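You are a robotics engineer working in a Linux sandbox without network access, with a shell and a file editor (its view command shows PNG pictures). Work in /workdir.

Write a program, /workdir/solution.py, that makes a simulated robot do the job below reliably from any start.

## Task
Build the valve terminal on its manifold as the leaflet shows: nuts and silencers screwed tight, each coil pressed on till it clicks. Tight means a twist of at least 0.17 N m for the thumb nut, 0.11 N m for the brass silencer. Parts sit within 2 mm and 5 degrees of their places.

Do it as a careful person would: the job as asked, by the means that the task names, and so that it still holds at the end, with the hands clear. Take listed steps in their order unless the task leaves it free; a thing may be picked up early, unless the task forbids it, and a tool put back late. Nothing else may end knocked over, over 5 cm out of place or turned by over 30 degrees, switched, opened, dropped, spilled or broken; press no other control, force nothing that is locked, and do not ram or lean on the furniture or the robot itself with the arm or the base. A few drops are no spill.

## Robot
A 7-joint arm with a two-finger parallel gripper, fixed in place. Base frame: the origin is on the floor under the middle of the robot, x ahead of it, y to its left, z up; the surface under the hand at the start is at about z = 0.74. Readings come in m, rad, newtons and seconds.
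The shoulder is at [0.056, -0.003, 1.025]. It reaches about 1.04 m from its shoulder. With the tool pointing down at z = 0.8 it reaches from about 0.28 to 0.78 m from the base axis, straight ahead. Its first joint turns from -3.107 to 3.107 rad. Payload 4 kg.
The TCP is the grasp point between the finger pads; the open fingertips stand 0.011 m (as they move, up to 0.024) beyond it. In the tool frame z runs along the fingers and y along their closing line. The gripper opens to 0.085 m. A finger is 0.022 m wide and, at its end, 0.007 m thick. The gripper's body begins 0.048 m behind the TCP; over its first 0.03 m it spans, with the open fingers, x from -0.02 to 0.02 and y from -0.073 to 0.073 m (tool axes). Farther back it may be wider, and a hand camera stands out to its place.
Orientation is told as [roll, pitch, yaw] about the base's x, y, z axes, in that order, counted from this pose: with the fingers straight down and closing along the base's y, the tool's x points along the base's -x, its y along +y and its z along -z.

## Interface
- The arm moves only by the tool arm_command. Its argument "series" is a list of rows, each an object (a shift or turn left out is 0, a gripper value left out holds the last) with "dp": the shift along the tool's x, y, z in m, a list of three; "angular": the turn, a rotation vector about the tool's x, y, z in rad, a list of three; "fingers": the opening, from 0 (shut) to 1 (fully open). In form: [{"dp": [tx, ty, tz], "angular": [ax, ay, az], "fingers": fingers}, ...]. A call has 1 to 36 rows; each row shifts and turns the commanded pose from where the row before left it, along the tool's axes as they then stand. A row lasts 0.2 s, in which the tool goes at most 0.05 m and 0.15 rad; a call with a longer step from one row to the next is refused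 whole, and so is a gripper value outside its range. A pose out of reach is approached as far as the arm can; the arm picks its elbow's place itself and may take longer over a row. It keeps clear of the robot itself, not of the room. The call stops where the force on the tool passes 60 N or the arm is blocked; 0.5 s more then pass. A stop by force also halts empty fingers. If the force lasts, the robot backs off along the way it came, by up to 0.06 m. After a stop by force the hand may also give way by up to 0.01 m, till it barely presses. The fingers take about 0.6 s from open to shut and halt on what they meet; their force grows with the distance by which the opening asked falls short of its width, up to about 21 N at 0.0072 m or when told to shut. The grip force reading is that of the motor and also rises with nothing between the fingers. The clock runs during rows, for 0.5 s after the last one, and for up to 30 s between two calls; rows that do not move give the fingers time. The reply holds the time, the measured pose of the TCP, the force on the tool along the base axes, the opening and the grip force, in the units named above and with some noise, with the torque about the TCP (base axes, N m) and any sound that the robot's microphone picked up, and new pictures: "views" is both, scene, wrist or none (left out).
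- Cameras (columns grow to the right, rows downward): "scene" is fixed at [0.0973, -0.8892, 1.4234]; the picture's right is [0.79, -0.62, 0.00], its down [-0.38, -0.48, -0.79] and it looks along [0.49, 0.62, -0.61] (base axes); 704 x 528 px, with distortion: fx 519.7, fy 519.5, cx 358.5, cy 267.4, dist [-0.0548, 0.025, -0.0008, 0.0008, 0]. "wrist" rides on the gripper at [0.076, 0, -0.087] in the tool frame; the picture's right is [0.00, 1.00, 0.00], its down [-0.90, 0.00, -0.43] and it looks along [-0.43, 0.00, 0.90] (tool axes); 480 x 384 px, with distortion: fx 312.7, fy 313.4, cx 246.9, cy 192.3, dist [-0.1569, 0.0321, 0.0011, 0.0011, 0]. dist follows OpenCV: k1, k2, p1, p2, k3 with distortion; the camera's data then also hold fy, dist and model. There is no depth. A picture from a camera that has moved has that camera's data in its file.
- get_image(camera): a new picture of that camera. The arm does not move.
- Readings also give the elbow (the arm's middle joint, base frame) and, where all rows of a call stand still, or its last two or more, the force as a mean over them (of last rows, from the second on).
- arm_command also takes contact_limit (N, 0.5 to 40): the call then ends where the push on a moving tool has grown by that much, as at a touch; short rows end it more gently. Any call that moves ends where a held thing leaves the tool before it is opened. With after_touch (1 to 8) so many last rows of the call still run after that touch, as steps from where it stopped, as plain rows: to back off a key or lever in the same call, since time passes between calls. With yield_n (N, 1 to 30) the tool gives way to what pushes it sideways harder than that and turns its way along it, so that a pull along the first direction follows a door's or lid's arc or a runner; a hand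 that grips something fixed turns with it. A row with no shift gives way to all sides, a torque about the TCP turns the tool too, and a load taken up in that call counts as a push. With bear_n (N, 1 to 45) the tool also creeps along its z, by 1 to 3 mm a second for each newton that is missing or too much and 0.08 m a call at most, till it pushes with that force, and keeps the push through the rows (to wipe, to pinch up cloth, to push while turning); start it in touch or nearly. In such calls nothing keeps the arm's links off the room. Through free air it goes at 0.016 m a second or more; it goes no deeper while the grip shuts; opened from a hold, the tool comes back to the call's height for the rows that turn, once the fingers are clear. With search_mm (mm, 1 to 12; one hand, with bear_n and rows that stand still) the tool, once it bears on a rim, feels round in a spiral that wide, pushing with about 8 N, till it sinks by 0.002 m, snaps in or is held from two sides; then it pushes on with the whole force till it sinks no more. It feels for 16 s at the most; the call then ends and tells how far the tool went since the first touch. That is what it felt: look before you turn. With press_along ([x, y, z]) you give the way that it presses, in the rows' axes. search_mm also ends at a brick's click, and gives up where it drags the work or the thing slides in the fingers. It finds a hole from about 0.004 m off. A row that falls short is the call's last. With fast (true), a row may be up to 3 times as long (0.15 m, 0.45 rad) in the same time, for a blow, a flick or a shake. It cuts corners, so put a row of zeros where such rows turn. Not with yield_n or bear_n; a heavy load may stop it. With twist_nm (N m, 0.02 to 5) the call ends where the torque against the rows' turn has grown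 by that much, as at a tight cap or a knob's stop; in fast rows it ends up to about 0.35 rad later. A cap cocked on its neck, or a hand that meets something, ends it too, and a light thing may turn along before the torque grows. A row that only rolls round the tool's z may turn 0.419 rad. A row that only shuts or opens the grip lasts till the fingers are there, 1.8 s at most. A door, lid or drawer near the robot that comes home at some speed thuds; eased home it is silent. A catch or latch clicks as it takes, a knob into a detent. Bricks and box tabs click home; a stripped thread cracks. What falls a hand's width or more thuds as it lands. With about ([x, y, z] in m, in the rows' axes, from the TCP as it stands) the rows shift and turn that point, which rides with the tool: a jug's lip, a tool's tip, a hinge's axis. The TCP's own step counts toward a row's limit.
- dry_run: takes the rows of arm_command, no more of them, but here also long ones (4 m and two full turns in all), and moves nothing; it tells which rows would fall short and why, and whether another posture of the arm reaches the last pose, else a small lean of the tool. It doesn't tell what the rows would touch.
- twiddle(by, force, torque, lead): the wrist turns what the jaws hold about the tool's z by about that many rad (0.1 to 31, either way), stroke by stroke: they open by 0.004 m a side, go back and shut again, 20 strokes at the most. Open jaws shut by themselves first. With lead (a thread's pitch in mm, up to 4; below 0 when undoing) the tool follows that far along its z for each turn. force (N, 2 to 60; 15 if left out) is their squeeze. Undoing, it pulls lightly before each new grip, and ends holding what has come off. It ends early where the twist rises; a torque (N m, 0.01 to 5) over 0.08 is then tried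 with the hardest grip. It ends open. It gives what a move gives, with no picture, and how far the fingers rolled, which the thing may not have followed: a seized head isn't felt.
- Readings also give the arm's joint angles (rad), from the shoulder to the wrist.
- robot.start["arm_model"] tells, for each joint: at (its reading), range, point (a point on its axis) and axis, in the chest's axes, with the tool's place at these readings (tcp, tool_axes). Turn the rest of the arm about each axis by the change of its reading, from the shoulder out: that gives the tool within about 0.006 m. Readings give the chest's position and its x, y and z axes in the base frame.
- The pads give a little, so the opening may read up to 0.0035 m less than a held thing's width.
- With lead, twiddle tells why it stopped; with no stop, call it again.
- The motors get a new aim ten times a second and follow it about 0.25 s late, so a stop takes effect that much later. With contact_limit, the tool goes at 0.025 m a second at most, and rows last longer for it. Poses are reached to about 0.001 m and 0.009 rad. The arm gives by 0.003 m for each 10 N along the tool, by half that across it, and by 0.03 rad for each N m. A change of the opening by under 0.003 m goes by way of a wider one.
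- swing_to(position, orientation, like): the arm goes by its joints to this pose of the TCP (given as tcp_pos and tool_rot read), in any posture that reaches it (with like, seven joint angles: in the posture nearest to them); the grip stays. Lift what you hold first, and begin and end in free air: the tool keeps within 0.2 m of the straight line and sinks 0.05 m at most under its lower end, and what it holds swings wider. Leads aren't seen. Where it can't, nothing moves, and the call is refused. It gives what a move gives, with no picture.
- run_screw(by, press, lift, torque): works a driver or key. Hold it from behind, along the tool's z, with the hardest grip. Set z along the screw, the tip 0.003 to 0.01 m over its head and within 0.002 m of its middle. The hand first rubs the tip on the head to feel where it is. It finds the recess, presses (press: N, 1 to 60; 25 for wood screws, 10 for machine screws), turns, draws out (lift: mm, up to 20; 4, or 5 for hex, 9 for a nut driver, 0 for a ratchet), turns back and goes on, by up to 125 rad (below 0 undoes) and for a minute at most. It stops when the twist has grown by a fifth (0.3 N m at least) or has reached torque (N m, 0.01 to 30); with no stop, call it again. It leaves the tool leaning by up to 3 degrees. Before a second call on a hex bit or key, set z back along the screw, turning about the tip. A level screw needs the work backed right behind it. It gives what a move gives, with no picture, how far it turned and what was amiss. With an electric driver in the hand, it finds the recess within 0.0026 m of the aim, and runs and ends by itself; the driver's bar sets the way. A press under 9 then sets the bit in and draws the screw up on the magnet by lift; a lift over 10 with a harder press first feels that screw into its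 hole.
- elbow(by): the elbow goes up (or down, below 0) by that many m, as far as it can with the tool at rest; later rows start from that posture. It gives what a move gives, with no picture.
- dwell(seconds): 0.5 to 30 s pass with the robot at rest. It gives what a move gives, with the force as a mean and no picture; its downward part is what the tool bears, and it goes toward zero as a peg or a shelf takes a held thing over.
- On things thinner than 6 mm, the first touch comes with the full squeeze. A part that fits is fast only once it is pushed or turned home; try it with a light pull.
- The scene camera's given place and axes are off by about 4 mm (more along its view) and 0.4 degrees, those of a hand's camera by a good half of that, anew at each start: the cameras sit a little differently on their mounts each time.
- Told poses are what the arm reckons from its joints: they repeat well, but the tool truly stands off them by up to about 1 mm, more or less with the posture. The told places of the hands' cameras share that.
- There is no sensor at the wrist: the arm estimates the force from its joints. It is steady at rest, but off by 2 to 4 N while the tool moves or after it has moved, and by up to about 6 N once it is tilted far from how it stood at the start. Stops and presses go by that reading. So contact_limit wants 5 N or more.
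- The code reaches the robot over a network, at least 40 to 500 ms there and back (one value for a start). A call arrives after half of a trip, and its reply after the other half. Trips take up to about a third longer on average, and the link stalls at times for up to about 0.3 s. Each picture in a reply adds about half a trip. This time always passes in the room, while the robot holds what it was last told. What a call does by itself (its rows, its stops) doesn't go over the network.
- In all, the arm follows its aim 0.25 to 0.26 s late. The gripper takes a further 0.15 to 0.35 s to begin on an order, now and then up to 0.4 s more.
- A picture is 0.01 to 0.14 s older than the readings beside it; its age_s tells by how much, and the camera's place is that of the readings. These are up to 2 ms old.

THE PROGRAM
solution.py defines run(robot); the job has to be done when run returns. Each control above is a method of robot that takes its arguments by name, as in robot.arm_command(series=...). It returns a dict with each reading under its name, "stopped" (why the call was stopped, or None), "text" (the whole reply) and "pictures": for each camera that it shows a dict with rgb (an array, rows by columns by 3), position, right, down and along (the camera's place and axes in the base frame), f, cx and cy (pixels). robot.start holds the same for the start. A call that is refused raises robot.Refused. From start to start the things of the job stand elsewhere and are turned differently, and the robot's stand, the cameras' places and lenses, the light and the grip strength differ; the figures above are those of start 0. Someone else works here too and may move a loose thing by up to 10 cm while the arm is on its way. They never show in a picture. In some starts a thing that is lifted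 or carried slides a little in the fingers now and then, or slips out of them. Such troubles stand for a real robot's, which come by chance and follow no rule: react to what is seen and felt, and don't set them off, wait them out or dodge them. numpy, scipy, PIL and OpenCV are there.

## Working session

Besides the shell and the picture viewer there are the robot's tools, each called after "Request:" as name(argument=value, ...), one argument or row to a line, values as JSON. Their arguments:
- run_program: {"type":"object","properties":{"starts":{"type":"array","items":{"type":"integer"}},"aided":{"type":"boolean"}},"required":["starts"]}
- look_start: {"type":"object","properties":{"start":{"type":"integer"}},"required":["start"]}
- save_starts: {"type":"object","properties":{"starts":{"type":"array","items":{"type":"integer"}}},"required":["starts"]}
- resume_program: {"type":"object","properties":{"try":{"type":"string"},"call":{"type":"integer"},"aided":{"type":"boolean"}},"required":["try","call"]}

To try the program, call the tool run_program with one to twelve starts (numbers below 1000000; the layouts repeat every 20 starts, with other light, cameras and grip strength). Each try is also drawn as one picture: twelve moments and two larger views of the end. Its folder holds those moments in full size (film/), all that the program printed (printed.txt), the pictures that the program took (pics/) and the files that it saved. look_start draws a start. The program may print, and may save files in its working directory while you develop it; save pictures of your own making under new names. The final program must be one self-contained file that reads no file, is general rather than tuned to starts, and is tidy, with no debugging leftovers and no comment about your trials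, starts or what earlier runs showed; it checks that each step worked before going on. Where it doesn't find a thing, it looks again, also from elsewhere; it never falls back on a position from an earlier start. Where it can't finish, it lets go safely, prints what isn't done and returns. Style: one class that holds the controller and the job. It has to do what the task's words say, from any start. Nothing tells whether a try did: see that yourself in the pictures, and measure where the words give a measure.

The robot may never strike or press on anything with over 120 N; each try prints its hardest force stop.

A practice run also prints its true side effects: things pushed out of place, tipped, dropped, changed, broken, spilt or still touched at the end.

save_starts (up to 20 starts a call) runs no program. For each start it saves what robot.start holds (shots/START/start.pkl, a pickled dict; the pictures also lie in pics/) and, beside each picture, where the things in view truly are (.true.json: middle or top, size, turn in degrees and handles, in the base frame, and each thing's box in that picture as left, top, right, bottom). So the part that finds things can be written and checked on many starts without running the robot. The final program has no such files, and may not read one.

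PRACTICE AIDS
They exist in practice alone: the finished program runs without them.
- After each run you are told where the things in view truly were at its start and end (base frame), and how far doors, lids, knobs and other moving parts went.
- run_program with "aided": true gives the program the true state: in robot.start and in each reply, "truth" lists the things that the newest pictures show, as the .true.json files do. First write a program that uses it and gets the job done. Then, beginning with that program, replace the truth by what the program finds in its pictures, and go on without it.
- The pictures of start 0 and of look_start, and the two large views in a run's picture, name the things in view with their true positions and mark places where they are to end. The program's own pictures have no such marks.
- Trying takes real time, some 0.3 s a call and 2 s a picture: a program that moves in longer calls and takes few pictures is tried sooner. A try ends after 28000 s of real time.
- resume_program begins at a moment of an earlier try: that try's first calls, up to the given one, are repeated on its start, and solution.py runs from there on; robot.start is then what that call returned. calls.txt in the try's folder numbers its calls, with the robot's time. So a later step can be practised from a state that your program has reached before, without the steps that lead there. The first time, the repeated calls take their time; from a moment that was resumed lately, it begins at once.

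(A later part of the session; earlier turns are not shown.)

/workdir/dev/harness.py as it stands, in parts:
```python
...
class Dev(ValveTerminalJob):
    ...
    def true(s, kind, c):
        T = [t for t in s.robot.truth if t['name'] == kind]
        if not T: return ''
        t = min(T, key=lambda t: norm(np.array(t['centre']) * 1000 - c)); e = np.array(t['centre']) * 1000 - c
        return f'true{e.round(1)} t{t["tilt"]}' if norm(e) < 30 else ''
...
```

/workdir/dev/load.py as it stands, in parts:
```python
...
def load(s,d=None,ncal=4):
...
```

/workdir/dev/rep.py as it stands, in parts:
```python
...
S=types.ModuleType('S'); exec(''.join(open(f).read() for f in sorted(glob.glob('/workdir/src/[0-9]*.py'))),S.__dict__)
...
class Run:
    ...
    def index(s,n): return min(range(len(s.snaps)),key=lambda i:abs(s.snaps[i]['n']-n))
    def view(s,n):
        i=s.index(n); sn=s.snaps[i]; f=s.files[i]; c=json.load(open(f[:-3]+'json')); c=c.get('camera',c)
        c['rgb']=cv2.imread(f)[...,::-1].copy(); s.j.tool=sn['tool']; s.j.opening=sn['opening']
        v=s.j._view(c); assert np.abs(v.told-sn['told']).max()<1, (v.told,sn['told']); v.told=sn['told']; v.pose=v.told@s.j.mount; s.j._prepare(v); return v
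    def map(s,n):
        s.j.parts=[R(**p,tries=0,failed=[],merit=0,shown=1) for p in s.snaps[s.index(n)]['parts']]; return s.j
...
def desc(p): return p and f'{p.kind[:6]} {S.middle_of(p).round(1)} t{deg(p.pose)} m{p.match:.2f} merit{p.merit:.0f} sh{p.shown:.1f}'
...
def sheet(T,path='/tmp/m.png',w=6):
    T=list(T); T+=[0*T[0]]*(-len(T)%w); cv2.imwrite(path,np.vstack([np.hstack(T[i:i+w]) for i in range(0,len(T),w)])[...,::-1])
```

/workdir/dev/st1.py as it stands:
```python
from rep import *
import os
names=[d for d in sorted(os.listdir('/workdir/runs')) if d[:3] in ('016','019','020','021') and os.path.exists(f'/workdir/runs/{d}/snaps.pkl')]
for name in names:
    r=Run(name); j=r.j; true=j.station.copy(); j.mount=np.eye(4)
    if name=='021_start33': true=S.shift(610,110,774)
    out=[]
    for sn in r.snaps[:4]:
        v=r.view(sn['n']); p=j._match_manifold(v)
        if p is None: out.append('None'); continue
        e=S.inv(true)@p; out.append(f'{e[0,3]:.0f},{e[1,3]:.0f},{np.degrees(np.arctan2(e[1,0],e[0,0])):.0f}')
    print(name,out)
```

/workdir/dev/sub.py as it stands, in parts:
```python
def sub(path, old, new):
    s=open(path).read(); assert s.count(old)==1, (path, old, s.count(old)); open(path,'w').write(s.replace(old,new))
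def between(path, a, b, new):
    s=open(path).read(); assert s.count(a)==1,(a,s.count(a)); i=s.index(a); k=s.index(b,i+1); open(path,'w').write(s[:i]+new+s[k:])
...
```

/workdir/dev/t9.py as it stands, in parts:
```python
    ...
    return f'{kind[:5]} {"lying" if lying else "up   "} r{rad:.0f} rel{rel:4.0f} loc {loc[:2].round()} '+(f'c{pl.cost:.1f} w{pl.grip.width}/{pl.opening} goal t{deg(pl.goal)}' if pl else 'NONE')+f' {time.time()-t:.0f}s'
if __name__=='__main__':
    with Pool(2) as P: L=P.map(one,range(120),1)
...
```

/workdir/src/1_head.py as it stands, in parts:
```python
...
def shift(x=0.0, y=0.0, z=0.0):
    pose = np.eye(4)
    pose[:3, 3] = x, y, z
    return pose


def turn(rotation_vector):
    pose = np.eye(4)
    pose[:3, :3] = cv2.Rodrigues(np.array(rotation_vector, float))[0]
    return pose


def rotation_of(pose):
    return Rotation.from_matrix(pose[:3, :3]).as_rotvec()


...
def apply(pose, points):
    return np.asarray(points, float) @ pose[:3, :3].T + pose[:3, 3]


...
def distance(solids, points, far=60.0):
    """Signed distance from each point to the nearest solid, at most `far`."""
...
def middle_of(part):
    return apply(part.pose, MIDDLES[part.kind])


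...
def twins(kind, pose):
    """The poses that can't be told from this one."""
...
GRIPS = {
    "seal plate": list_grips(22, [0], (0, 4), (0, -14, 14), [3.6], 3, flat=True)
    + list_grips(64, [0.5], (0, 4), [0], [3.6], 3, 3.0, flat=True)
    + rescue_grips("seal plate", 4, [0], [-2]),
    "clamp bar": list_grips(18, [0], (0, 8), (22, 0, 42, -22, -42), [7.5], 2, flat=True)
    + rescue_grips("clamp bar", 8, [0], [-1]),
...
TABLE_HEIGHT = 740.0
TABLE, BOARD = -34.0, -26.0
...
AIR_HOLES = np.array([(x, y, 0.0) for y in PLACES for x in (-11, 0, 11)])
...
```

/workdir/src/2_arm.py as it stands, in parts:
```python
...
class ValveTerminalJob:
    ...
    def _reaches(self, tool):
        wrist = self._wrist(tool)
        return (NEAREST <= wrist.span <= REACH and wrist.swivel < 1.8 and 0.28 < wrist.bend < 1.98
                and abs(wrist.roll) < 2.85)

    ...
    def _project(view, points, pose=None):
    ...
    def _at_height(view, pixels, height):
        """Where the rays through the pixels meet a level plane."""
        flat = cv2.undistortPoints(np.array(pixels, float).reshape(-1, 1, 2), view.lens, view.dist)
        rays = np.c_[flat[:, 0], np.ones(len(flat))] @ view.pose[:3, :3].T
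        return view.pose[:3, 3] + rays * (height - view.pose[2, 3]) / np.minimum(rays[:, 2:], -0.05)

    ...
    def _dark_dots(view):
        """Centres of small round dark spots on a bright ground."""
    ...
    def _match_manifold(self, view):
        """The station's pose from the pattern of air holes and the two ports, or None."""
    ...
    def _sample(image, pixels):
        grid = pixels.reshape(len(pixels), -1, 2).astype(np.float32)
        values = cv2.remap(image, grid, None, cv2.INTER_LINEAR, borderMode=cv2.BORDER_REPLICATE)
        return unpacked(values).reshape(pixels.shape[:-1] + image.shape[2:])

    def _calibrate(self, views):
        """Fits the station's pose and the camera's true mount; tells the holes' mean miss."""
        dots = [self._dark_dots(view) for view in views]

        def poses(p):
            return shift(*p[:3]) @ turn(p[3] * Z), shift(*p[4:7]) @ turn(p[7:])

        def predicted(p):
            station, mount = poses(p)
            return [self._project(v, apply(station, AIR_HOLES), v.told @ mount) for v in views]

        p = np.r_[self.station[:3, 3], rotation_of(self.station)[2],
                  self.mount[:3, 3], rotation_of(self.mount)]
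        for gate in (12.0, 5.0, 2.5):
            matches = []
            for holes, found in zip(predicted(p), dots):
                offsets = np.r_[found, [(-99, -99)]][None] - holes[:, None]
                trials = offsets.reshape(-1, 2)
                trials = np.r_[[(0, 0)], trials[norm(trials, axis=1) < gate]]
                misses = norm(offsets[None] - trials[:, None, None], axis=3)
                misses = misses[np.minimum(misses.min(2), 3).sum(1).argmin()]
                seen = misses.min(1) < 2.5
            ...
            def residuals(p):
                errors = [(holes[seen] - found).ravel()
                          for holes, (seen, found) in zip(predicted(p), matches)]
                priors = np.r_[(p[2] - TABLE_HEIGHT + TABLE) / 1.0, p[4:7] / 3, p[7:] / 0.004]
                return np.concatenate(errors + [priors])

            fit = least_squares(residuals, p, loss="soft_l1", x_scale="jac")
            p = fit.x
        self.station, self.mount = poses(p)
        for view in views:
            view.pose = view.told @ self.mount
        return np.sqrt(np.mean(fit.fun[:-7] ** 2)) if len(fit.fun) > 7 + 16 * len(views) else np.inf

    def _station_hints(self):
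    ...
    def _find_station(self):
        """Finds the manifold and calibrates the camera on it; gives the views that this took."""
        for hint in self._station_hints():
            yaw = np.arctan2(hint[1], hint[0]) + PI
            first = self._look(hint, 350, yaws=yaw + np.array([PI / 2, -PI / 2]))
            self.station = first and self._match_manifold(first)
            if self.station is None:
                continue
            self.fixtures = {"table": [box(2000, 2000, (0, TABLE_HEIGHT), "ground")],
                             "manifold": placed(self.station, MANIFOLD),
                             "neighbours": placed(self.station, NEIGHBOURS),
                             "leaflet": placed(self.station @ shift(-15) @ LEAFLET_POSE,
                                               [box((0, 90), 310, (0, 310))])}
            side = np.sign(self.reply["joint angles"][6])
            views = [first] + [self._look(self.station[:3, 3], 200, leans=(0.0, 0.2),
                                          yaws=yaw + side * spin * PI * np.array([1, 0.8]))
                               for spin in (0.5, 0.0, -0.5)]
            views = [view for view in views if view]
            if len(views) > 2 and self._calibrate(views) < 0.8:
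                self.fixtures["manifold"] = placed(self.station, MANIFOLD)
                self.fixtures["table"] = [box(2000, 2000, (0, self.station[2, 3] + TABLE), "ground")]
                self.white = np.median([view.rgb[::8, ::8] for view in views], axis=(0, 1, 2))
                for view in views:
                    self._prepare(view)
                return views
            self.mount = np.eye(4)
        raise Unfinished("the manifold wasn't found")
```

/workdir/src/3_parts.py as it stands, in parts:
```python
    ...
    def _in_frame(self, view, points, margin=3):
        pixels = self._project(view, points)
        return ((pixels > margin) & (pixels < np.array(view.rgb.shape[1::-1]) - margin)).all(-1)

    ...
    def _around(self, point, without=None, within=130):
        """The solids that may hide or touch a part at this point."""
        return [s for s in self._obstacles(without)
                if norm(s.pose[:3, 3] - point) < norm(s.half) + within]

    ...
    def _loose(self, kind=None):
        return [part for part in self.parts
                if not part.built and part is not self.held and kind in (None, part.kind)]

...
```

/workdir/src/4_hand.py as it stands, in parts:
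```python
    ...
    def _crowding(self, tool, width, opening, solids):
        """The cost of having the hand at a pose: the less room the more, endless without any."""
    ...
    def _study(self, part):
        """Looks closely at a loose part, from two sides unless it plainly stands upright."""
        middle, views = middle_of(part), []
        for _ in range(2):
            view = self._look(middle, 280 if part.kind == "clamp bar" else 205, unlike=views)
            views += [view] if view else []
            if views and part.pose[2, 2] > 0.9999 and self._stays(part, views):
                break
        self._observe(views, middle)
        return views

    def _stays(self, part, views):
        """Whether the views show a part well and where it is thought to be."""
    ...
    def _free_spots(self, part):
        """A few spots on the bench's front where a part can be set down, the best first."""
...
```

```bash
cd /workdir; export OMP_NUM_THREADS=1 OPENBLAS_NUM_THREADS=1; cp -r src dev/src_021; cat > /tmp/e.py <<'E'
import sys; sys.path.insert(0,'/workdir/dev')
from sub import *
between(A,'    def _match_manifold(self, view):','    @staticmethod\n    def _sample','''    def _match_manifold(self, view):
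        """The station's pose, facing the robot, from the pattern of air holes; or None."""
        dots = self._dark_dots(view)
        if len(dots) < 10:
            return None
        dots = self._at_height(view, dots, TABLE_HEIGHT - TABLE)
        grey = cv2.GaussianBlur(view.rgb.mean(2).astype(np.float32), (0, 0), 0.8)
        best = 9.0, None
        for a, b in np.argwhere(np.abs(norm(dots[:, None] - dots, axis=2) - 152) < 5):
            across = dots[a] - dots[b]
            pose = shift(*(dots[a] + dots[b]) / 2) @ turn(np.arctan2(-across[0], across[1]) * Z)
            holes = apply(pose, AIR_HOLES)
            misses = norm(holes[:, None] - dots, axis=2).min(1)
            shades = self._sample(grey, self._project(view, holes)) / np.median(grey)
            score = np.exp(-(misses / 2.5) ** 2).sum() - 5 * shades.mean()
            if score > best[0] and pose[:2, 0] @ pose[:2, 3] > 0:
                best = score, pose
        return best[1]

''')
E
python /tmp/e.py; cat dev/sub.py; sed -i "s/out.append(f'{e\[0,3\]:.0f},{e\[1,3\]:.0f},{np.degrees(np.arctan2(e\[1,0\],e\[0,0\])):.0f}')/out.append(f'{e[0,3]:.0f},{e[1,3]:.0f},{np.degrees(np.arctan2(e[1,0],e[0,0])):.0f}')/" dev/st1.py
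cat >> dev/st1.py <<'E'
    views=[r.view(sn['n']) for sn in r.snaps[:4]]
    import scipy.optimize as so
    for dx in (0,11,-11):
        j.mount=np.eye(4); j.station=true@S.shift(dx); L=[]
        def ls(*a,**k):
            f=so.least_squares(*a,**k); L.append(len(f.fun)); return f
        S.least_squares=ls
        print('    ',dx,round(j._calibrate(views),2),(L[-1]-7)//2,end='')
    print()
E
timeout 550 python dev/st1.py
```

```text
def sub(path, old, new):
    s=open(path).read(); assert s.count(old)==1, (path, old, s.count(old)); open(path,'w').write(s.replace(old,new))
def between(path, a, b, new):
    s=open(path).read(); assert s.count(a)==1,(a,s.count(a)); i=s.index(a); k=s.index(b,i+1); open(path,'w').write(s[:i]+new+s[k:])
H,A,P,D,J=['/workdir/src/'+n for n in ('1_head.py','2_arm.py','3_parts.py','4_hand.py','5_job.py')]
016_start0 ['1,-0,-0', 'None', 'None', 'None']
     0 0.11 60     11 0.51 43     -11 0.51 42
016_start16 ['1,0,-0', '1,0,-0', '-0,1,-0', '-1,-0,-0']
     0 0.07 60     11 0.39 49     -11 0.64 45
016_start2 ['0,2,-0', '1,2,-0', '2,-0,0', '0,-2,-0']
     0 0.11 60     11 0.63 44     -11 0.55 43
016_start3 ['2,0,-0', '2,1,-0', '1,-2,0', '-2,-1,-0']
     0 0.07 60     11 0.65 49     -11 0.71 49
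016_start6 ['-2,1,-0', '-2,0,-0', '0,2,0', '2,0,-0']
     0 0.15 60     11 0.39 46     -11 0.45 41
016_start9 ['-1,2,-0', '-1,2,-0', '-2,-1,-0', '1,-3,-0']
     0 0.08 60     11 0.53 52     -11 0.52 44
019_start10 ['-2,2,-0', '-2,1,-0', '1,2,0', '2,-1,-0']
     0 0.13 60     11 0.3 46     -11 0.49 42
019_start16 ['1,0,-0', '1,0,-0', '-0,1,-0', '-1,-0,-0']
     0 0.08 60     11 0.45 49     -11 0.6 44
019_start5 ['-1,1,-0', '-1,1,0', '1,1,0', '1,-1,-0']
     0 0.09 60     11 0.63 45     -11 0.69 44
019_start8 ['-0,-1,-0', '0,-1,-0', '-1,-0,0', '-1,1,-0']
     0 0.08 60     11 0.72 48     -11 0.67 43
020_start1 ['-1,-3,-0', '-1,-2,-0', '-2,1,0', '0,3,-0']
     0 0.1 60     11 0.52 42     -11 0.56 43
020_start11 ['-1,2,-0', '-1,1,-0', '1,1,-0', '1,-1,-0']
     0 0.08 60     11 0.4 49     -11 0.62 44
020_start12 ['-1,-0,-0', '-0,-1,-0', '-1,0,0', '-0,1,-0']
     0 0.09 60     11 0.37 48     -11 0.59 44
020_start13 ['1,2,-0', '1,2,-0', '2,-1,0', '-0,-2,0']
     0 0.12 60     11 0.51 43     -11 0.56 44
020_start14 ['2,-0,-0', '1,-0,-0', '1,1,-0', '-1,1,-0']
     0 0.08 60     11 0.63 47     -11 0.69 45
020_start15 ['0,-3,-0', '-0,-3,-0', '3,-0,0', '1,3,-0']
     0 0.07 60     11 0.75 40     -11 0.68 46
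020_start17 ['-3,-1,-0', '-2,-0,0', '0,2,0', '2,1,-0']
     0 0.11 60     11 0.44 46     -11 0.59 46
020_start18 ['-1,1,0', '-1,1,0', '-1,-1,-0', '1,-2,-0']
     0 0.07 60     11 0.61 42     -11 0.52 43
020_start19 ['1,-1,-0', '1,-1,0', '-1,-1,0', '-1,1,-0']
     0 0.12 60     11 0.66 46     -11 0.72 44
020_start4 ['3,-1,-0', '2,-2,-0', '-1,-2,0', '-3,0,0']
     0 0.14 60     11 0.59 46     -11 0.19 42
020_start7 ['1,3,-0', '1,3,0', '3,-0,0', '1,-3,0']
     0 0.09 60     11 inf 25     -11 0.73 43
021_start20 ['-1,-1,0', '-1,1,0', '-1,-1,-0', '0,-1,0']
     0 0.14 60     11 0.67 46     -11 0.64 46
021_start22 ['3,1,-0', '2,2,-0', '-1,2,-0', '-2,-1,-0']
     0 0.16 60     11 0.6 45     -11 0.51 45
021_start23 ['-0,-2,-0', '-0,-2,-0', '2,-1,0', '2,1,-0']
     0 0.08 60     11 0.42 49     -11 0.61 45
021_start24 ['-2,-0,0', '-2,-1,-0', '0,-2,-0', '2,-0,0']
     0 0.08 60     11 0.59 48     -11 0.5 47
021_start27 ['-0,2,-0', '-0,2,0', '3,0,0', '1,-2,-0']
     0 0.08 60     11 0.18 41     -11 0.61 44
021_start28 ['2,2,-0', '1,2,-0', '-2,2,0', '-3,-1,-0']
     0 0.16 60     11 0.74 46     -11 0.69 51
021_start29 ['3,-2,-0', '3,-2,-0', '2,3,0', '-2,3,-0']
     0 0.09 60     11 0.57 45     -11 0.37 47
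021_start32 ['-0,-6,-0', '1,-5,-0', '5,-1,-0', '3,5,-0']
     0 0.12 60     11 0.59 49     -11 0.69 45
021_start33 ['None', '-2,-0,-0', '-2,-2,-0', '0,-3,-0']
     0 0.09 59     11 0.69 47     -11 0.72 43
021_start38 ['2,-2,-0', '1,-1,-0', '1,2,0', '-1,2,0']
     0 0.08 60     11 0.5 41     -11 0.21 43
```

```bash
cd /workdir; export OMP_NUM_THREADS=1 OPENBLAS_NUM_THREADS=1; cat > /tmp/e.py <<'E'
import sys; sys.path.insert(0,'/workdir/dev')
from sub import *
between(A,'    def _match_manifold(self, view):','    @staticmethod\n    def _sample','''    def _match_manifold(self, view):
        """The station's rough pose, facing the robot, from the pattern of air holes; or None."""
        dots = self._dark_dots(view)
        if len(dots) < 10:
            return None
        dots = self._at_height(view, dots, TABLE_HEIGHT - TABLE)
        best = 9.0, None
        for a, b in np.argwhere(np.abs(norm(dots[:, None] - dots, axis=2) - 152) < 5):
            across = dots[a] - dots[b]
            pose = shift(*(dots[a] + dots[b]) / 2) @ turn(np.arctan2(-across[0], across[1]) * Z)
            misses = norm(apply(pose, AIR_HOLES)[:, None] - dots, axis=2).min(1)
            score = np.exp(-(misses / 2.5) ** 2).sum()
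            if score > best[0] and pose[:2, 0] @ pose[:2, 3] > 0:
                best = score, pose
        return best[1]

''')
sub(A,'''    def _calibrate(self, views):
        """Fits the station's pose and the camera's true mount; tells the holes' mean miss."""''','''    def _calibrate(self, views, guess):
        """Fits the station's pose and the camera's true mount; False unless the holes agree."""''')
sub(A,'''        p = np.r_[self.station[:3, 3], rotation_of(self.station)[2],
                  self.mount[:3, 3], rotation_of(self.mount)]
''','''        p = np.r_[guess[:3, 3], rotation_of(guess)[2], np.zeros(6)]
''')
sub(A,'''        self.station, self.mount = poses(p)
        for view in views:
            view.pose = view.told @ self.mount
        return np.sqrt(np.mean(fit.fun[:-7] ** 2)) if len(fit.fun) > 7 + 16 * len(views) else np.inf
''','''        agreeing = np.sum(norm(fit.fun[:-7].reshape(-1, 2), axis=1) < 0.7)
        if agreeing < 0.85 * len(AIR_HOLES) * len(views):
            return False
        self.station, self.mount = poses(p)
        for view in views:
            view.pose = view.told @ self.mount
        return True
''')
sub(A,'''            if len(views) > 2 and self._calibrate(views) < 0.8:
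''','''            if len(views) > 2 and any(self._calibrate(views, self.station @ shift(x, y))
                                      for y in (0, 38, -38) for x in (0, 11, -11)):
''')
sub(A,'''                return views
            self.mount = np.eye(4)
''','''                return views
''')
E
python /tmp/e.py; cat > dev/st1.py <<'E'
from rep import *
import os
names=[d for d in sorted(os.listdir('/workdir/runs')) if d[:3] in ('016','019','020','021') and os.path.exists(f'/workdir/runs/{d}/snaps.pkl')]
for name in names:
    r=Run(name); j=r.j; true=j.station.copy(); j.mount=np.eye(4)
    if name=='021_start33': true=S.shift(610,110,774)
    views=[r.view(sn['n']) for sn in r.snaps[:4]]
    p=j._match_manifold(views[0]); e=S.inv(true)@p
    t=time.time()
    print(name,e[:2,3].round(),[int(j._calibrate(views,p@S.shift(x,y))) for y in (0,38,-38) for x in (0,11,-11)],(j.station-true)[:3,3].round(2),round(time.time()-t,1))
E
timeout 550 python dev/st1.py
```

```text
016_start0 [ 1. -0.] [1, 0, 0, 0, 0, 0, 0, 0, 0] [0. 0. 0.] 3.4
016_start16 [1. 0.] [1, 0, 0, 0, 0, 0, 0, 0, 0] [0. 0. 0.] 3.7
016_start2 [0. 2.] [1, 0, 0, 0, 0, 0, 0, 0, 0] [0. 0. 0.] 3.3
016_start3 [2. 0.] [1, 0, 0, 0, 0, 0, 0, 0, 0] [0. 0. 0.] 3.2
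016_start6 [-2.  1.] [1, 0, 0, 0, 0, 0, 0, 0, 0] [0. 0. 0.] 3.0
016_start9 [-1.  2.] [1, 0, 0, 0, 0, 0, 0, 0, 0] [0. 0. 0.] 3.2
019_start10 [-2.  2.] [1, 1, 0, 0, 0, 0, 0, 0, 0] [ 0. -0. -0.] 3.3
019_start16 [1. 0.] [1, 0, 0, 0, 0, 0, 0, 0, 0] [0. 0. 0.] 3.3
019_start5 [-1.  1.] [1, 0, 0, 0, 0, 0, 0, 0, 0] [0. 0. 0.] 3.2
019_start8 [-0. -1.] [1, 0, 0, 0, 0, 0, 0, 0, 0] [0. 0. 0.] 2.8
020_start1 [-1. -3.] [1, 0, 0, 0, 0, 0, 0, 0, 0] [0. 0. 0.] 2.7
020_start11 [-1.  2.] [1, 0, 0, 0, 0, 0, 0, 0, 0] [0. 0. 0.] 2.6
020_start12 [-1. -0.] [1, 0, 0, 0, 0, 0, 0, 0, 0] [0. 0. 0.] 3.2
020_start13 [1. 2.] [1, 0, 0, 0, 0, 0, 0, 0, 0] [0. 0. 0.] 3.0
020_start14 [ 2. -0.] [1, 0, 0, 0, 0, 0, 0, 0, 0] [0. 0. 0.] 3.5
020_start15 [ 0. -3.] [1, 0, 0, 0, 0, 0, 0, 0, 0] [0. 0. 0.] 3.3
020_start17 [-3. -1.] [1, 0, 0, 0, 0, 0, 0, 0, 0] [0. 0. 0.] 3.1
020_start18 [-1.  1.] [1, 0, 0, 0, 0, 0, 0, 0, 0] [0. 0. 0.] 3.0
020_start19 [ 1. -1.] [1, 0, 0, 0, 0, 0, 0, 0, 0] [0. 0. 0.] 3.4
020_start4 [ 3. -1.] [1, 0, 1, 0, 0, 0, 0, 0, 0] [-0.  0.  0.] 3.4
020_start7 [1. 3.] [1, 0, 0, 0, 0, 0, 0, 0, 0] [0. 0. 0.] 3.2
021_start20 [-1. -1.] [1, 0, 0, 0, 0, 0, 0, 0, 0] [0. 0. 0.] 3.6
021_start22 [3. 1.] [1, 0, 0, 0, 0, 0, 0, 0, 0] [0. 0. 0.] 3.2
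021_start23 [-0. -2.] [1, 0, 0, 0, 0, 0, 0, 0, 0] [0. 0. 0.] 2.6
021_start24 [-2. -0.] [1, 0, 0, 0, 0, 0, 0, 0, 0] [0. 0. 0.] 3.0
021_start27 [-0.  2.] [1, 0, 0, 0, 0, 0, 0, 0, 0] [0. 0. 0.] 3.5
021_start28 [2. 2.] [1, 0, 0, 0, 0, 0, 0, 0, 0] [0. 0. 0.] 4.1
021_start29 [ 3. -2.] [1, 0, 0, 0, 0, 0, 0, 0, 0] [0. 0. 0.] 4.3
021_start32 [-0. -6.] [1, 0, 0, 0, 0, 0, 0, 0, 0] [0. 0. 0.] 4.1
021_start33 [ 9. -0.] [0, 0, 1, 0, 0, 0, 0, 0, 0] [-0.59 -1.05  0.01] 2.9
021_start38 [ 2. -2.] [1, 0, 0, 0, 0, 0, 0, 0, 0] [0. 0. 0.] 3.4
```

```bash
cd /workdir; cat dev/seg.sh; for s in 20 22 24 28 29 32 38; do echo "== $s"; grep -E "DROP|LOST|NEAR|FAIL|SEARCH|ROOM|ASIDE|UNSEATED|HOME" runs/021_start$s/printed.txt | grep -v "^  *\[" | grep -B5 FAIL | cut -c1-170; done
```

```text
#!/bin/bash
# seg.sh run from to : log lines with call numbers in range
python - "$@" <<'PY'
import sys,re
r,a,b=sys.argv[1],int(sys.argv[2]),int(sys.argv[3])
n=0
for l in open(f'/workdir/runs/{r}/printed.txt'):
    m=re.match(r'\s*(?:\[|! )(\d+)',l)
    if m: n=int(m.group(1))
    if a<=n<=b and l.strip(): print(l.rstrip()[:230])
PY
== 20
[521 1005] ROOM clamp bar
[524 1016] ROOM clamp bar
[527 1026] ROOM clamp bar
[530 1036] ROOM clamp bar
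[533 1046] ROOM clamp bar
[533 1046] FAIL clamp bar no clamp bar could be picked up
--
[590 1256] ROOM thumb nut
[593 1272] ROOM thumb nut
[596 1291] ROOM thumb nut
[599 1310] ROOM thumb nut
[602 1330] ROOM thumb nut
[602 1330] FAIL thumb nut no thumb nut could be picked up
== 22
[490 979] NEAR thumb nut []
[570 1143] NEAR thumb nut [([117.0, 223.0, -19.0], 57.1, 0.62, '')]
[586 1176] NEAR thumb nut [([-50.0, 49.0, -14.0], 90.0, 0.81, '')]
[605 1231] NEAR thumb nut []
[605 1231] SEARCH thumb nut
[638 1290] FAIL thumb nut no thumb nut was found
--
[883 2025] ROOM solenoid coil
[889 2063] ROOM solenoid coil
[895 2101] ROOM solenoid coil
[901 2139] ROOM solenoid coil
[907 2177] ROOM solenoid coil
[907 2177] FAIL solenoid coil no solenoid coil could be picked up
== 24
[345 890] ROOM blanking block
[351 913] ROOM blanking block
[357 936] ROOM blanking block
[363 960] ROOM blanking block
[369 983] ROOM blanking block
[369 983] FAIL blanking block no blanking block could be picked up
== 28
[786 1283] NEAR brass silencer [([-116.0, 38.0, -24.0], 90.0, 0.8, '')]
[842 1381] DROP brass silencer
[846 1389] LOST brass silencer [  18. -148.  161.]
[859 1410] NEAR brass silencer []
[859 1410] SEARCH brass silencer
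[892 1450] FAIL brass silencer no brass silencer was found
== 29
[582 1291] DROP thumb nut
[586 1304] LOST thumb nut [-167.  282.  160.]
[599 1341] NEAR thumb nut []
[611 1380] NEAR thumb nut []
[611 1380] SEARCH thumb nut
[645 1443] FAIL thumb nut no thumb nut was found
--
[964 2151] LOST brass silencer [-26. 140. 161.]
[978 2177] NEAR brass silencer []
[991 2200] NEAR brass silencer []
[991 2200] SEARCH brass silencer
[1071 2351] SEARCH brass silencer
[1105 2408] FAIL brass silencer no brass silencer was found
== 32
[125 267] DROP seal plate
[129 273] LOST seal plate [ 65. -30.  87.]
[135 280] NEAR seal plate [([119.0, -55.0, -16.0], 0.0, 0.73, 'true[-0.8  0.3 -0.1] t0'), ([76.0, 15.0, 7.0], 96.9, 0.57, 'true[ -1.9  -2.4 -24.3] t137')]
[199 441] NEAR seal plate []
[199 441] SEARCH seal plate
[232 499] FAIL seal plate no seal plate was found
== 38
[290 684] ROOM seal plate
[293 695] ROOM seal plate
[296 708] ROOM seal plate
[299 719] ROOM seal plate
[302 731] ROOM seal plate
[302 731] FAIL seal plate no seal plate could be picked up
--
[672 1349] NEAR solenoid coil []
[725 1428] DROP solenoid coil
[729 1436] LOST solenoid coil [ 20. -37. 132.]
[742 1470] NEAR solenoid coil [([74.0, -212.0, -15.0], 90.0, 0.74, '')]
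[785 1546] SEARCH solenoid coil
[818 1582] FAIL solenoid coil no solenoid coil was found
```

```bash
cd /workdir; export OMP_NUM_THREADS=1 OPENBLAS_NUM_THREADS=1; cat > dev/pics.py <<'E'
"""pics.py run:n run:n ... -> sheet of wrist pictures nearest to call n"""
from rep import *
T=[]; runs={}
for a in sys.argv[1:]:
    name,n=a.split(':'); r=runs.setdefault(name,None) or Run(name); runs[name]=r
    i=r.index(int(n)); im=cv2.imread(r.files[i])[...,::-1].copy(); cv2.putText(im,f'{name[-7:]} {r.snaps[i]["n"]}',(2,14),0,.5,(255,0,255),2); T.append(im)
sheet(T,w=3)
E
dev/seg.sh 021_start20 470 500; dev/seg.sh 021_start20 534 575; dev/seg.sh 021_start24 280 320; python dev/pics.py 021_start20:500 021_start20:530 021_start20:590 021_start22:895 021_start22:901 021_start24:357 021_start24:360 021_start38:290 021_start38:293
```

```text
[471 832] plan clamp bar [ 573. -377.  752.] tilt 0.0 m0.69 final None
[471 832] ROOM clamp bar
[474 844] plan solenoid coil [ 644. -338.  756.] tilt 0.0 m0.71 stage c0.1 w22/40 a[-0.  0. 16.] p0
[477 849]   hover True true[ 0.   0.6 -2.8] t0
[480 854]   shut w21.6 g27.2 tip753.7 (0.1, False) [1.3, 1.2, -0.6]
[481 856] pick True w21.6 [-0.6  0.   0.4]
[481 856] DROP solenoid coil
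     ! 482 arm_command ['heard: thud']
[485 866] LOST solenoid coil [-110.  360.  160.]
[488 869] NEAR solenoid coil [([-108.0, 307.0, -18.0], 0.0, 0.81, 'true[ 0.6  1.5 -2.8] t0')]
[491 876] plan clamp bar [ 573. -377.  752.] tilt 0.0 m0.69 final None
[491 876] ROOM clamp bar
[494 890] plan clamp bar [ 573. -377.  752.] tilt 0.0 m0.69 final None
[494 890] ROOM clamp bar
[500 910] plan clamp bar [ 573. -377.  748.] tilt 18.0 m0.80 final None
[500 910] ROOM clamp bar
[536 1057] plan thumb nut [ 497. -554.  757.] tilt 0.0 m0.78 final c0.8 w24/42 a[ 0.  0. 10.] p0
[539 1061]   hover True true[ 0.   0.5 -0.3] t0
[542 1067]   shut w23.2 g26.4 tip755.3 (-0.4, False) [0.2, 0.4, -1.1]
[543 1068] pick True w23.2 [ 0.3  0.  -0. ]
[546 1072]   hand 0.71 [-0.2  0.   0. ] true[-0.4  0.4 -0.1] t0
[548 1076]   lower -0.0 xy [0.3 0.4] [0.7, 2.5, 4.6] False
[551 1082]   pull True 5.0 1.6 0.1
[551 1082]   thread True 5.0
[553 1086] CHECK thumb nut
[557 1094] plan thumb nut [ 754. -572.  749.] tilt 0.0 m0.90 final None
[557 1094] plan thumb nut [ 754. -572.  749.] tilt 0.0 m0.90 stage c5.1 w24/42 a[ 4.  0. 17.] p45
[560 1104]   hover False
[560 1104] pick False w42.3 False
[560 1104] NOPICK thumb nut
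[563 1111] NEAR thumb nut [([182.0, -465.0, -25.0], 0.0, 0.92, 'true[ 0.6  1.  -0.3] t0')]
[566 1115] plan thumb nut [ 741. -656.  749.] tilt 0.0 m0.94 final None
[566 1115] ROOM thumb nut
[569 1134] plan thumb nut [ 741. -656.  749.] tilt 0.0 m0.94 final None
[569 1134] ROOM thumb nut
[572 1152] plan thumb nut [ 741. -656.  749.] tilt 0.0 m0.94 final None
[572 1152] ROOM thumb nut
[575 1170] plan thumb nut [ 742. -656.  749.] tilt 0.0 m0.93 final None
[575 1170] ROOM thumb nut
[282 600] LOST blanking block [ -0.   1. 161.]
[285 603] NEAR blanking block [([-127.0, -194.0, -21.0], 180.0, 0.81, 'true[ 1.1 -1.5  0. ] t180')]
[291 615] plan blanking block [433. -85. 753.] tilt 180.0 m0.84 final None
[291 615] ROOM blanking block
[297 648] plan blanking block [433. -85. 753.] tilt 180.0 m0.83 final None
[297 648] ROOM blanking block
[303 678] plan blanking block [433. -85. 753.] tilt 180.0 m0.84 final None
[303 678] ROOM blanking block
[309 706] plan blanking block [433. -85. 753.] tilt 180.0 m0.81 final None
[309 706] ROOM blanking block
[315 733] plan blanking block [433. -85. 753.] tilt 180.0 m0.83 final None
[315 733] ROOM blanking block
```

View /tmp/m.png

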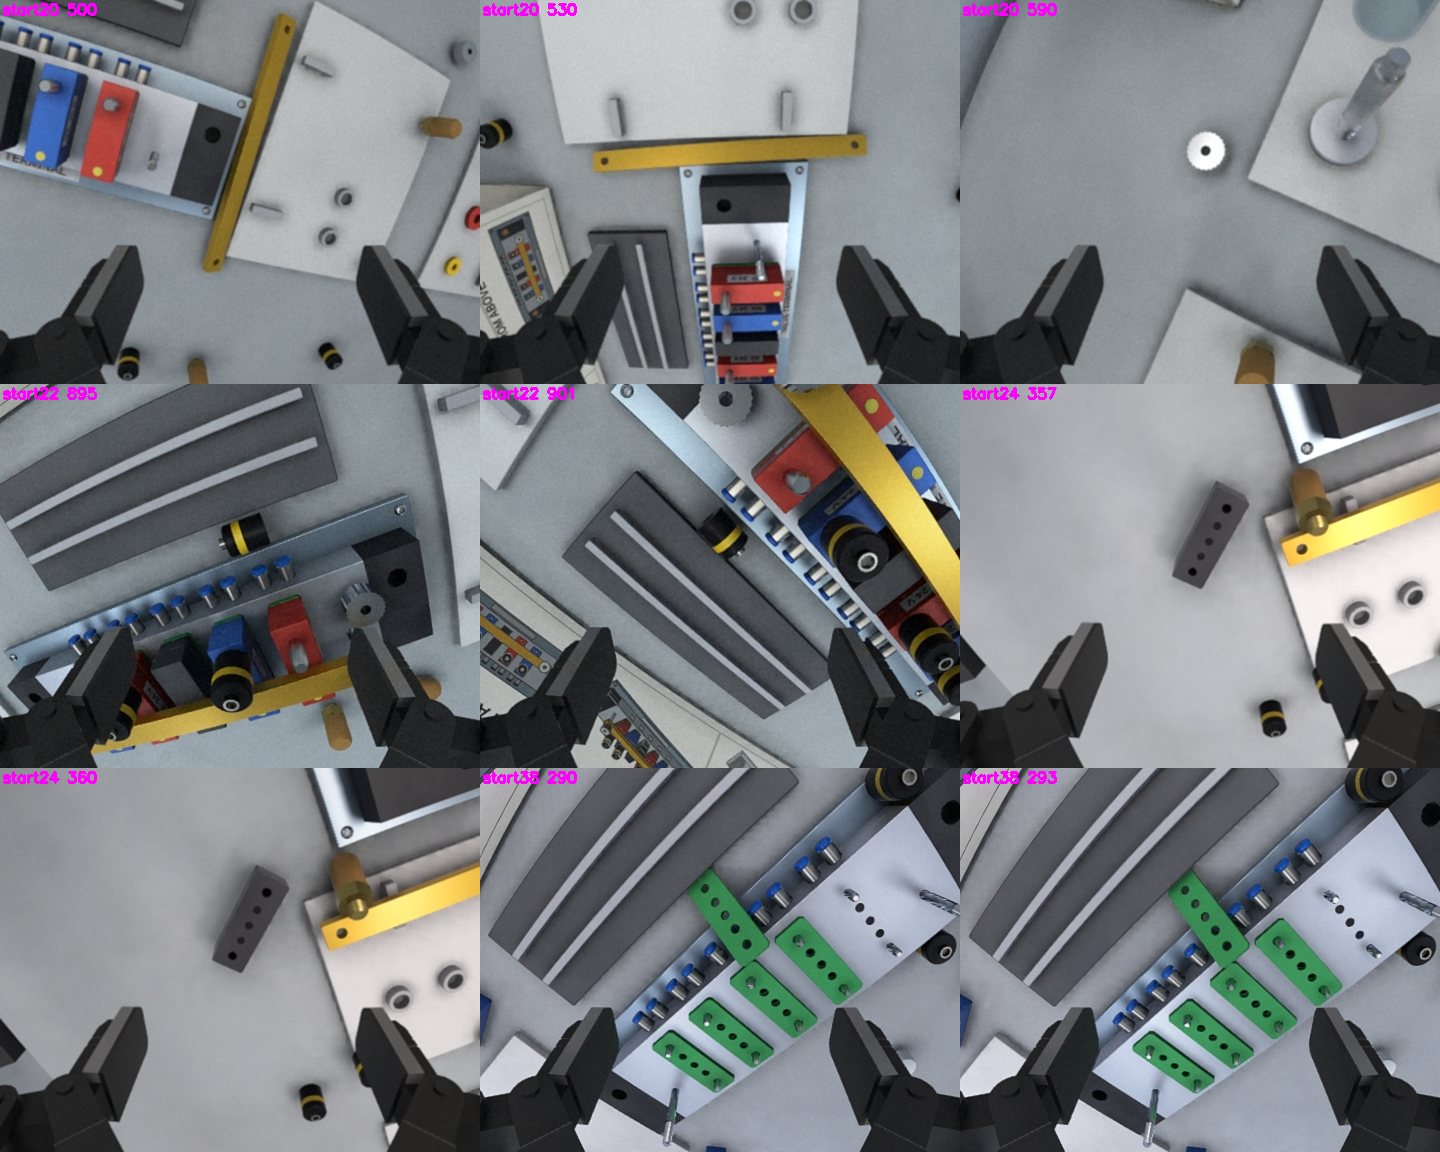

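```bash
cd /workdir; export OMP_NUM_THREADS=1 OPENBLAS_NUM_THREADS=1; cat > dev/why.py <<'E'
from rep import *
from collections import Counter
def why(j,tool,width,opening,solids):
    if tool[2,2]>-0.35: return 'flat'
    if not (j._reaches(tool) and j._reaches(tool@S.shift(z=-45))): return 'reach'
    if S.distance(solids,S.apply(tool,S.BODY_POINTS),30.).min()<7: return 'body'
    if j._crowding(tool,width,opening,solids)==np.inf: return 'finger'
    return 'ok'
CASES=[('021_start20',530,'clamp bar'),('021_start20',599,'thumb nut'),('021_start22',901,'solenoid coil'),('021_start24',363,'blanking block'),('021_start38',299,'seal plate')]
def case(name,n,kind):
    r=Run(name); j=r.map(n); j.tool=r.snaps[r.index(n)]['tool']; return r,j,j._loose(kind)[0]
if __name__=='__main__':
  for name,n,kind in CASES:
    r,j,p=case(name,n,kind); print(name,desc(p),S.apply(S.inv(j.station),S.middle_of(p)).round(), 'spots',np.round(j._free_spots(p)))
    here=j._around(p.pose[:3,3],p,280); C=Counter()
    for g in S.GRIPS[kind]:
        for tw in S.twins(kind,p.pose): C[g.width,why(j,tw@g.pose,g.width,g.width+7,here)]+=1
    print(sorted(C.items()))
E
timeout 500 python dev/why.py; python - <<'E'
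import json,glob
for f in sorted(glob.glob('/workdir/shots/*/pics/*scene.true.json')+glob.glob('/workdir/shots/*/*scene.true.json'))[:3]:
    print(f,[(t['name'],t.get('centre'),t.get('size')) for t in json.load(open(f))['things']] if 'things' in json.load(open(f)) else json.load(open(f)))
E
```

```text
021_start20 clamp  [ 572.8 -375.8  744.3] t0.0 m0.75 merit0 sh1.0 [  13. -185.  -30.] spots [[ 390. -211.  740.]
 [ 370.  -91.  740.]
 [ 330.  169.  740.]]
[((8, 'flat'), 76), ((18, 'body'), 22), ((18, 'finger'), 14), ((18, 'reach'), 14)]
021_start20 thumb  [ 741.2 -655.6  749.3] t0.0 m0.95 merit0 sh1.0 [ 181. -465.  -25.] spots [[ 390. -211.  740.]
 [ 370.  -91.  740.]
 [ 330.  169.  740.]]
[((18, 'flat'), 144), ((24, 'body'), 68), ((24, 'flat'), 1680), ((24, 'reach'), 1828)]
021_start22 soleno [632.3  94.1 750.9] t90.0 m0.62 merit0 sh1.0 [ 72. -66. -23.] spots [[370. 340. 740.]
 [370. 220. 740.]
 [330. 460. 740.]]
[((22, 'body'), 395), ((22, 'finger'), 41), ((22, 'flat'), 2454), ((22, 'reach'), 590), ((31, 'body'), 5), ((31, 'flat'), 90), ((31, 'ok'), 1), ((31, 'reach'), 48)]
021_start24 blanki [433.3 -84.6 753. ] t180.0 m0.81 merit0 sh1.0 [-126. -196.  -21.] spots [[ 349. -149.  740.]
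 [ 369.   -9.  740.]
 [ 331.  351.  740.]]
[((22, 'body'), 27), ((22, 'flat'), 270), ((22, 'reach'), 9), ((26, 'flat'), 300), ((64, 'body'), 5), ((64, 'flat'), 90), ((64, 'reach'), 19)]
021_start38 seal p [ 615.4 -200.4  750.1] t0.0 m0.51 merit0 sh1.0 [ 55. -10. -24.] spots [[ 390.  170.  740.]
 [ 330. -510.  740.]
 [ 330. -290.  740.]]
[((4, 'flat'), 100), ((22, 'finger'), 9), ((22, 'reach'), 33), ((64, 'body'), 2), ((64, 'finger'), 12)]
/workdir/shots/0/pics/000_scene.true.json [('seal plate', [0.679, -0.097, 0.758], [0.022, 0.064, 0.004]), ('seal plate', [0.679, -0.14, 0.758], [0.022, 0.064, 0.004]), ('seal plate', [0.679, -0.183, 0.758], [0.022, 0.064, 0.004]), ('seal plate', [0.679, -0.226, 0.758], [0.022, 0.064, 0.004]), ('seal plate', [0.679, -0.269, 0.758], [0.022, 0.064, 0.004]), ('blue valve', [0.383, -0.09, 0.763], [0.022, 0.064, 0.046]), ('red valve', [0.398, 0.128, 0.763], [0.022, 0.064, 0.046]), ('blanking block', [0.447, 0.034, 0.757], [0.022, 0.064, 0.026]), ('blue valve', [0.767, 0.162, 0.763], [0.022, 0.064, 0.046]), ('red valve', [0.493, 0.113, 0.771], [0.022, 0.064, 0.046]), ('clamp bar', [0.595, -0.412, 0.762], [0.242, 0.018, 0.008]), ('thumb nut', [0.754, -0.572, 0.749], [0.024, 0.024, 0.018]), ('thumb nut', [0.497, -0.553, 0.757], [0.024, 0.024, 0.018]), ('solenoid coil', [0.786, -0.407, 0.753], [0.022, 0.022, 0.027]), ('solenoid coil', [0.644, -0.337, 0.753], [0.022, 0.022, 0.027]), ('solenoid coil', [0.33, -0.326, 0.753], [0.022, 0.022, 0.027])]
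/workdir/shots/1/pics/000_scene.true.json [('seal plate', [0.693, 0.243, 0.758], [0.022, 0.064, 0.004]), ('seal plate', [0.691, 0.2, 0.758], [0.022, 0.064, 0.004]), ('seal plate', [0.69, 0.157, 0.758], [0.022, 0.064, 0.004]), ('seal plate', [0.689, 0.114, 0.758], [0.022, 0.064, 0.004]), ('seal plate', [0.688, 0.071, 0.758], [0.022, 0.064, 0.004]), ('blue valve', [0.502, 0.55, 0.768], [0.022, 0.064, 0.046]), ('red valve', [0.447, 0.285, 0.763], [0.022, 0.064, 0.046]), ('blanking block', [0.598, 0.35, 0.761], [0.022, 0.064, 0.026]), ('blue valve', [0.578, 0.58, 0.763], [0.022, 0.064, 0.046]), ('red valve', [0.682, 0.392, 0.769], [0.022, 0.064, 0.046]), ('clamp bar', [0.595, -0.066, 0.762], [0.242, 0.018, 0.008]), ('thumb nut', [0.398, -0.223, 0.749], [0.024, 0.024, 0.018]), ('thumb nut', [0.75, -0.168, 0.749], [0.024, 0.024, 0.018]), ('solenoid coil', [0.647, -0.1, 0.761], [0.022, 0.022, 0.027]), ('solenoid coil', [0.373, -0.142, 0.753], [0.022, 0.022, 0.027]), ('solenoid coil', [0.522, -0.029, 0.755], [0.022, 0.022, 0.027])]
/workdir/shots/10/pics/000_scene.true.json [('seal plate', [0.683, 0.196, 0.758], [0.022, 0.064, 0.004]), ('seal plate', [0.683, 0.153, 0.758], [0.022, 0.064, 0.004]), ('seal plate', [0.683, 0.11, 0.758], [0.022, 0.064, 0.004]), ('seal plate', [0.683, 0.067, 0.758], [0.022, 0.064, 0.004]), ('seal plate', [0.683, 0.024, 0.758], [0.022, 0.064, 0.004]), ('blue valve', [0.534, 0.494, 0.769], [0.022, 0.064, 0.046]), ('red valve', [0.695, 0.272, 0.763], [0.022, 0.064, 0.046]), ('blanking block', [0.573, 0.342, 0.761], [0.022, 0.064, 0.026]), ('blue valve', [0.431, 0.053, 0.763], [0.022, 0.064, 0.046]), ('red valve', [0.496, 0.306, 0.771], [0.022, 0.064, 0.046]), ('clamp bar', [0.595, -0.112, 0.762], [0.242, 0.018, 0.008]), ('thumb nut', [0.701, -0.065, 0.749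], [0.024, 0.024, 0.018]), ('thumb nut', [0.445, -0.322, 0.749], [0.024, 0.024, 0.018]), ('solenoid coil', [0.506, 0.084, 0.761], [0.022, 0.022, 0.027]), ('solenoid coil', [0.776, -0.23, 0.753], [0.022, 0.022, 0.027]), ('solenoid coil', [0.362, 0.042, 0.753], [0.022, 0.022, 0.027])]
```

```bash
cd /workdir; export OMP_NUM_THREADS=1 OPENBLAS_NUM_THREADS=1; cat > dev/nb.py <<'E'
from rep import *
T=[]
for name in ('021_start20','021_start22','021_start29','020_start13','020_start15','020_start19'):
    r=Run(name); j=r.j
    xs,ys=np.meshgrid(np.arange(400,-300,-1.5),np.arange(-200,-900,-1.5),indexing='ij')
    P=S.apply(j.station,np.stack([xs,ys,0*xs-26],-1)); out=np.zeros(xs.shape+(3,),np.uint8); best=np.full(xs.shape,1e9)
    for sn in r.snaps[4:15]:
        v=r.view(sn['n']); u=j._project(v,P); d=np.linalg.norm(P-v.pose[:3,3],axis=-1)
        loc=(P-v.pose[:3,3])@v.pose[:3,:3]
        ok=j._in_frame(v,P)&((u[...,1]<240)|(abs(u[...,0]-247)<100))&(d<best)&(np.hypot(loc[...,0],loc[...,1])<1.2*loc[...,2])
        im=cv2.remap(v.rgb,u.astype(np.float32),None,cv2.INTER_LINEAR); out[ok]=im[ok]; best[ok]=d[ok]
    for x in range(-200,401,100): cv2.line(out,(0,int((400-x)/1.5)),(466,int((400-x)/1.5)),(255,0,255) if x==0 else (0,0,255),1)
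    for y in range(-300,-900,-100): cv2.line(out,(int((-200-y)/1.5),0),(int((-200-y)/1.5),466),(255,0,255) if y==-500 else (0,0,255),1)
    T.append(out)
sheet(T,w=3)
E
timeout 300 python dev/nb.py; grep -h -o "'name': '[a-z ]*'" runs/021_start20/printed.txt | sort | uniq -c | head
```

```text
(no output)
```

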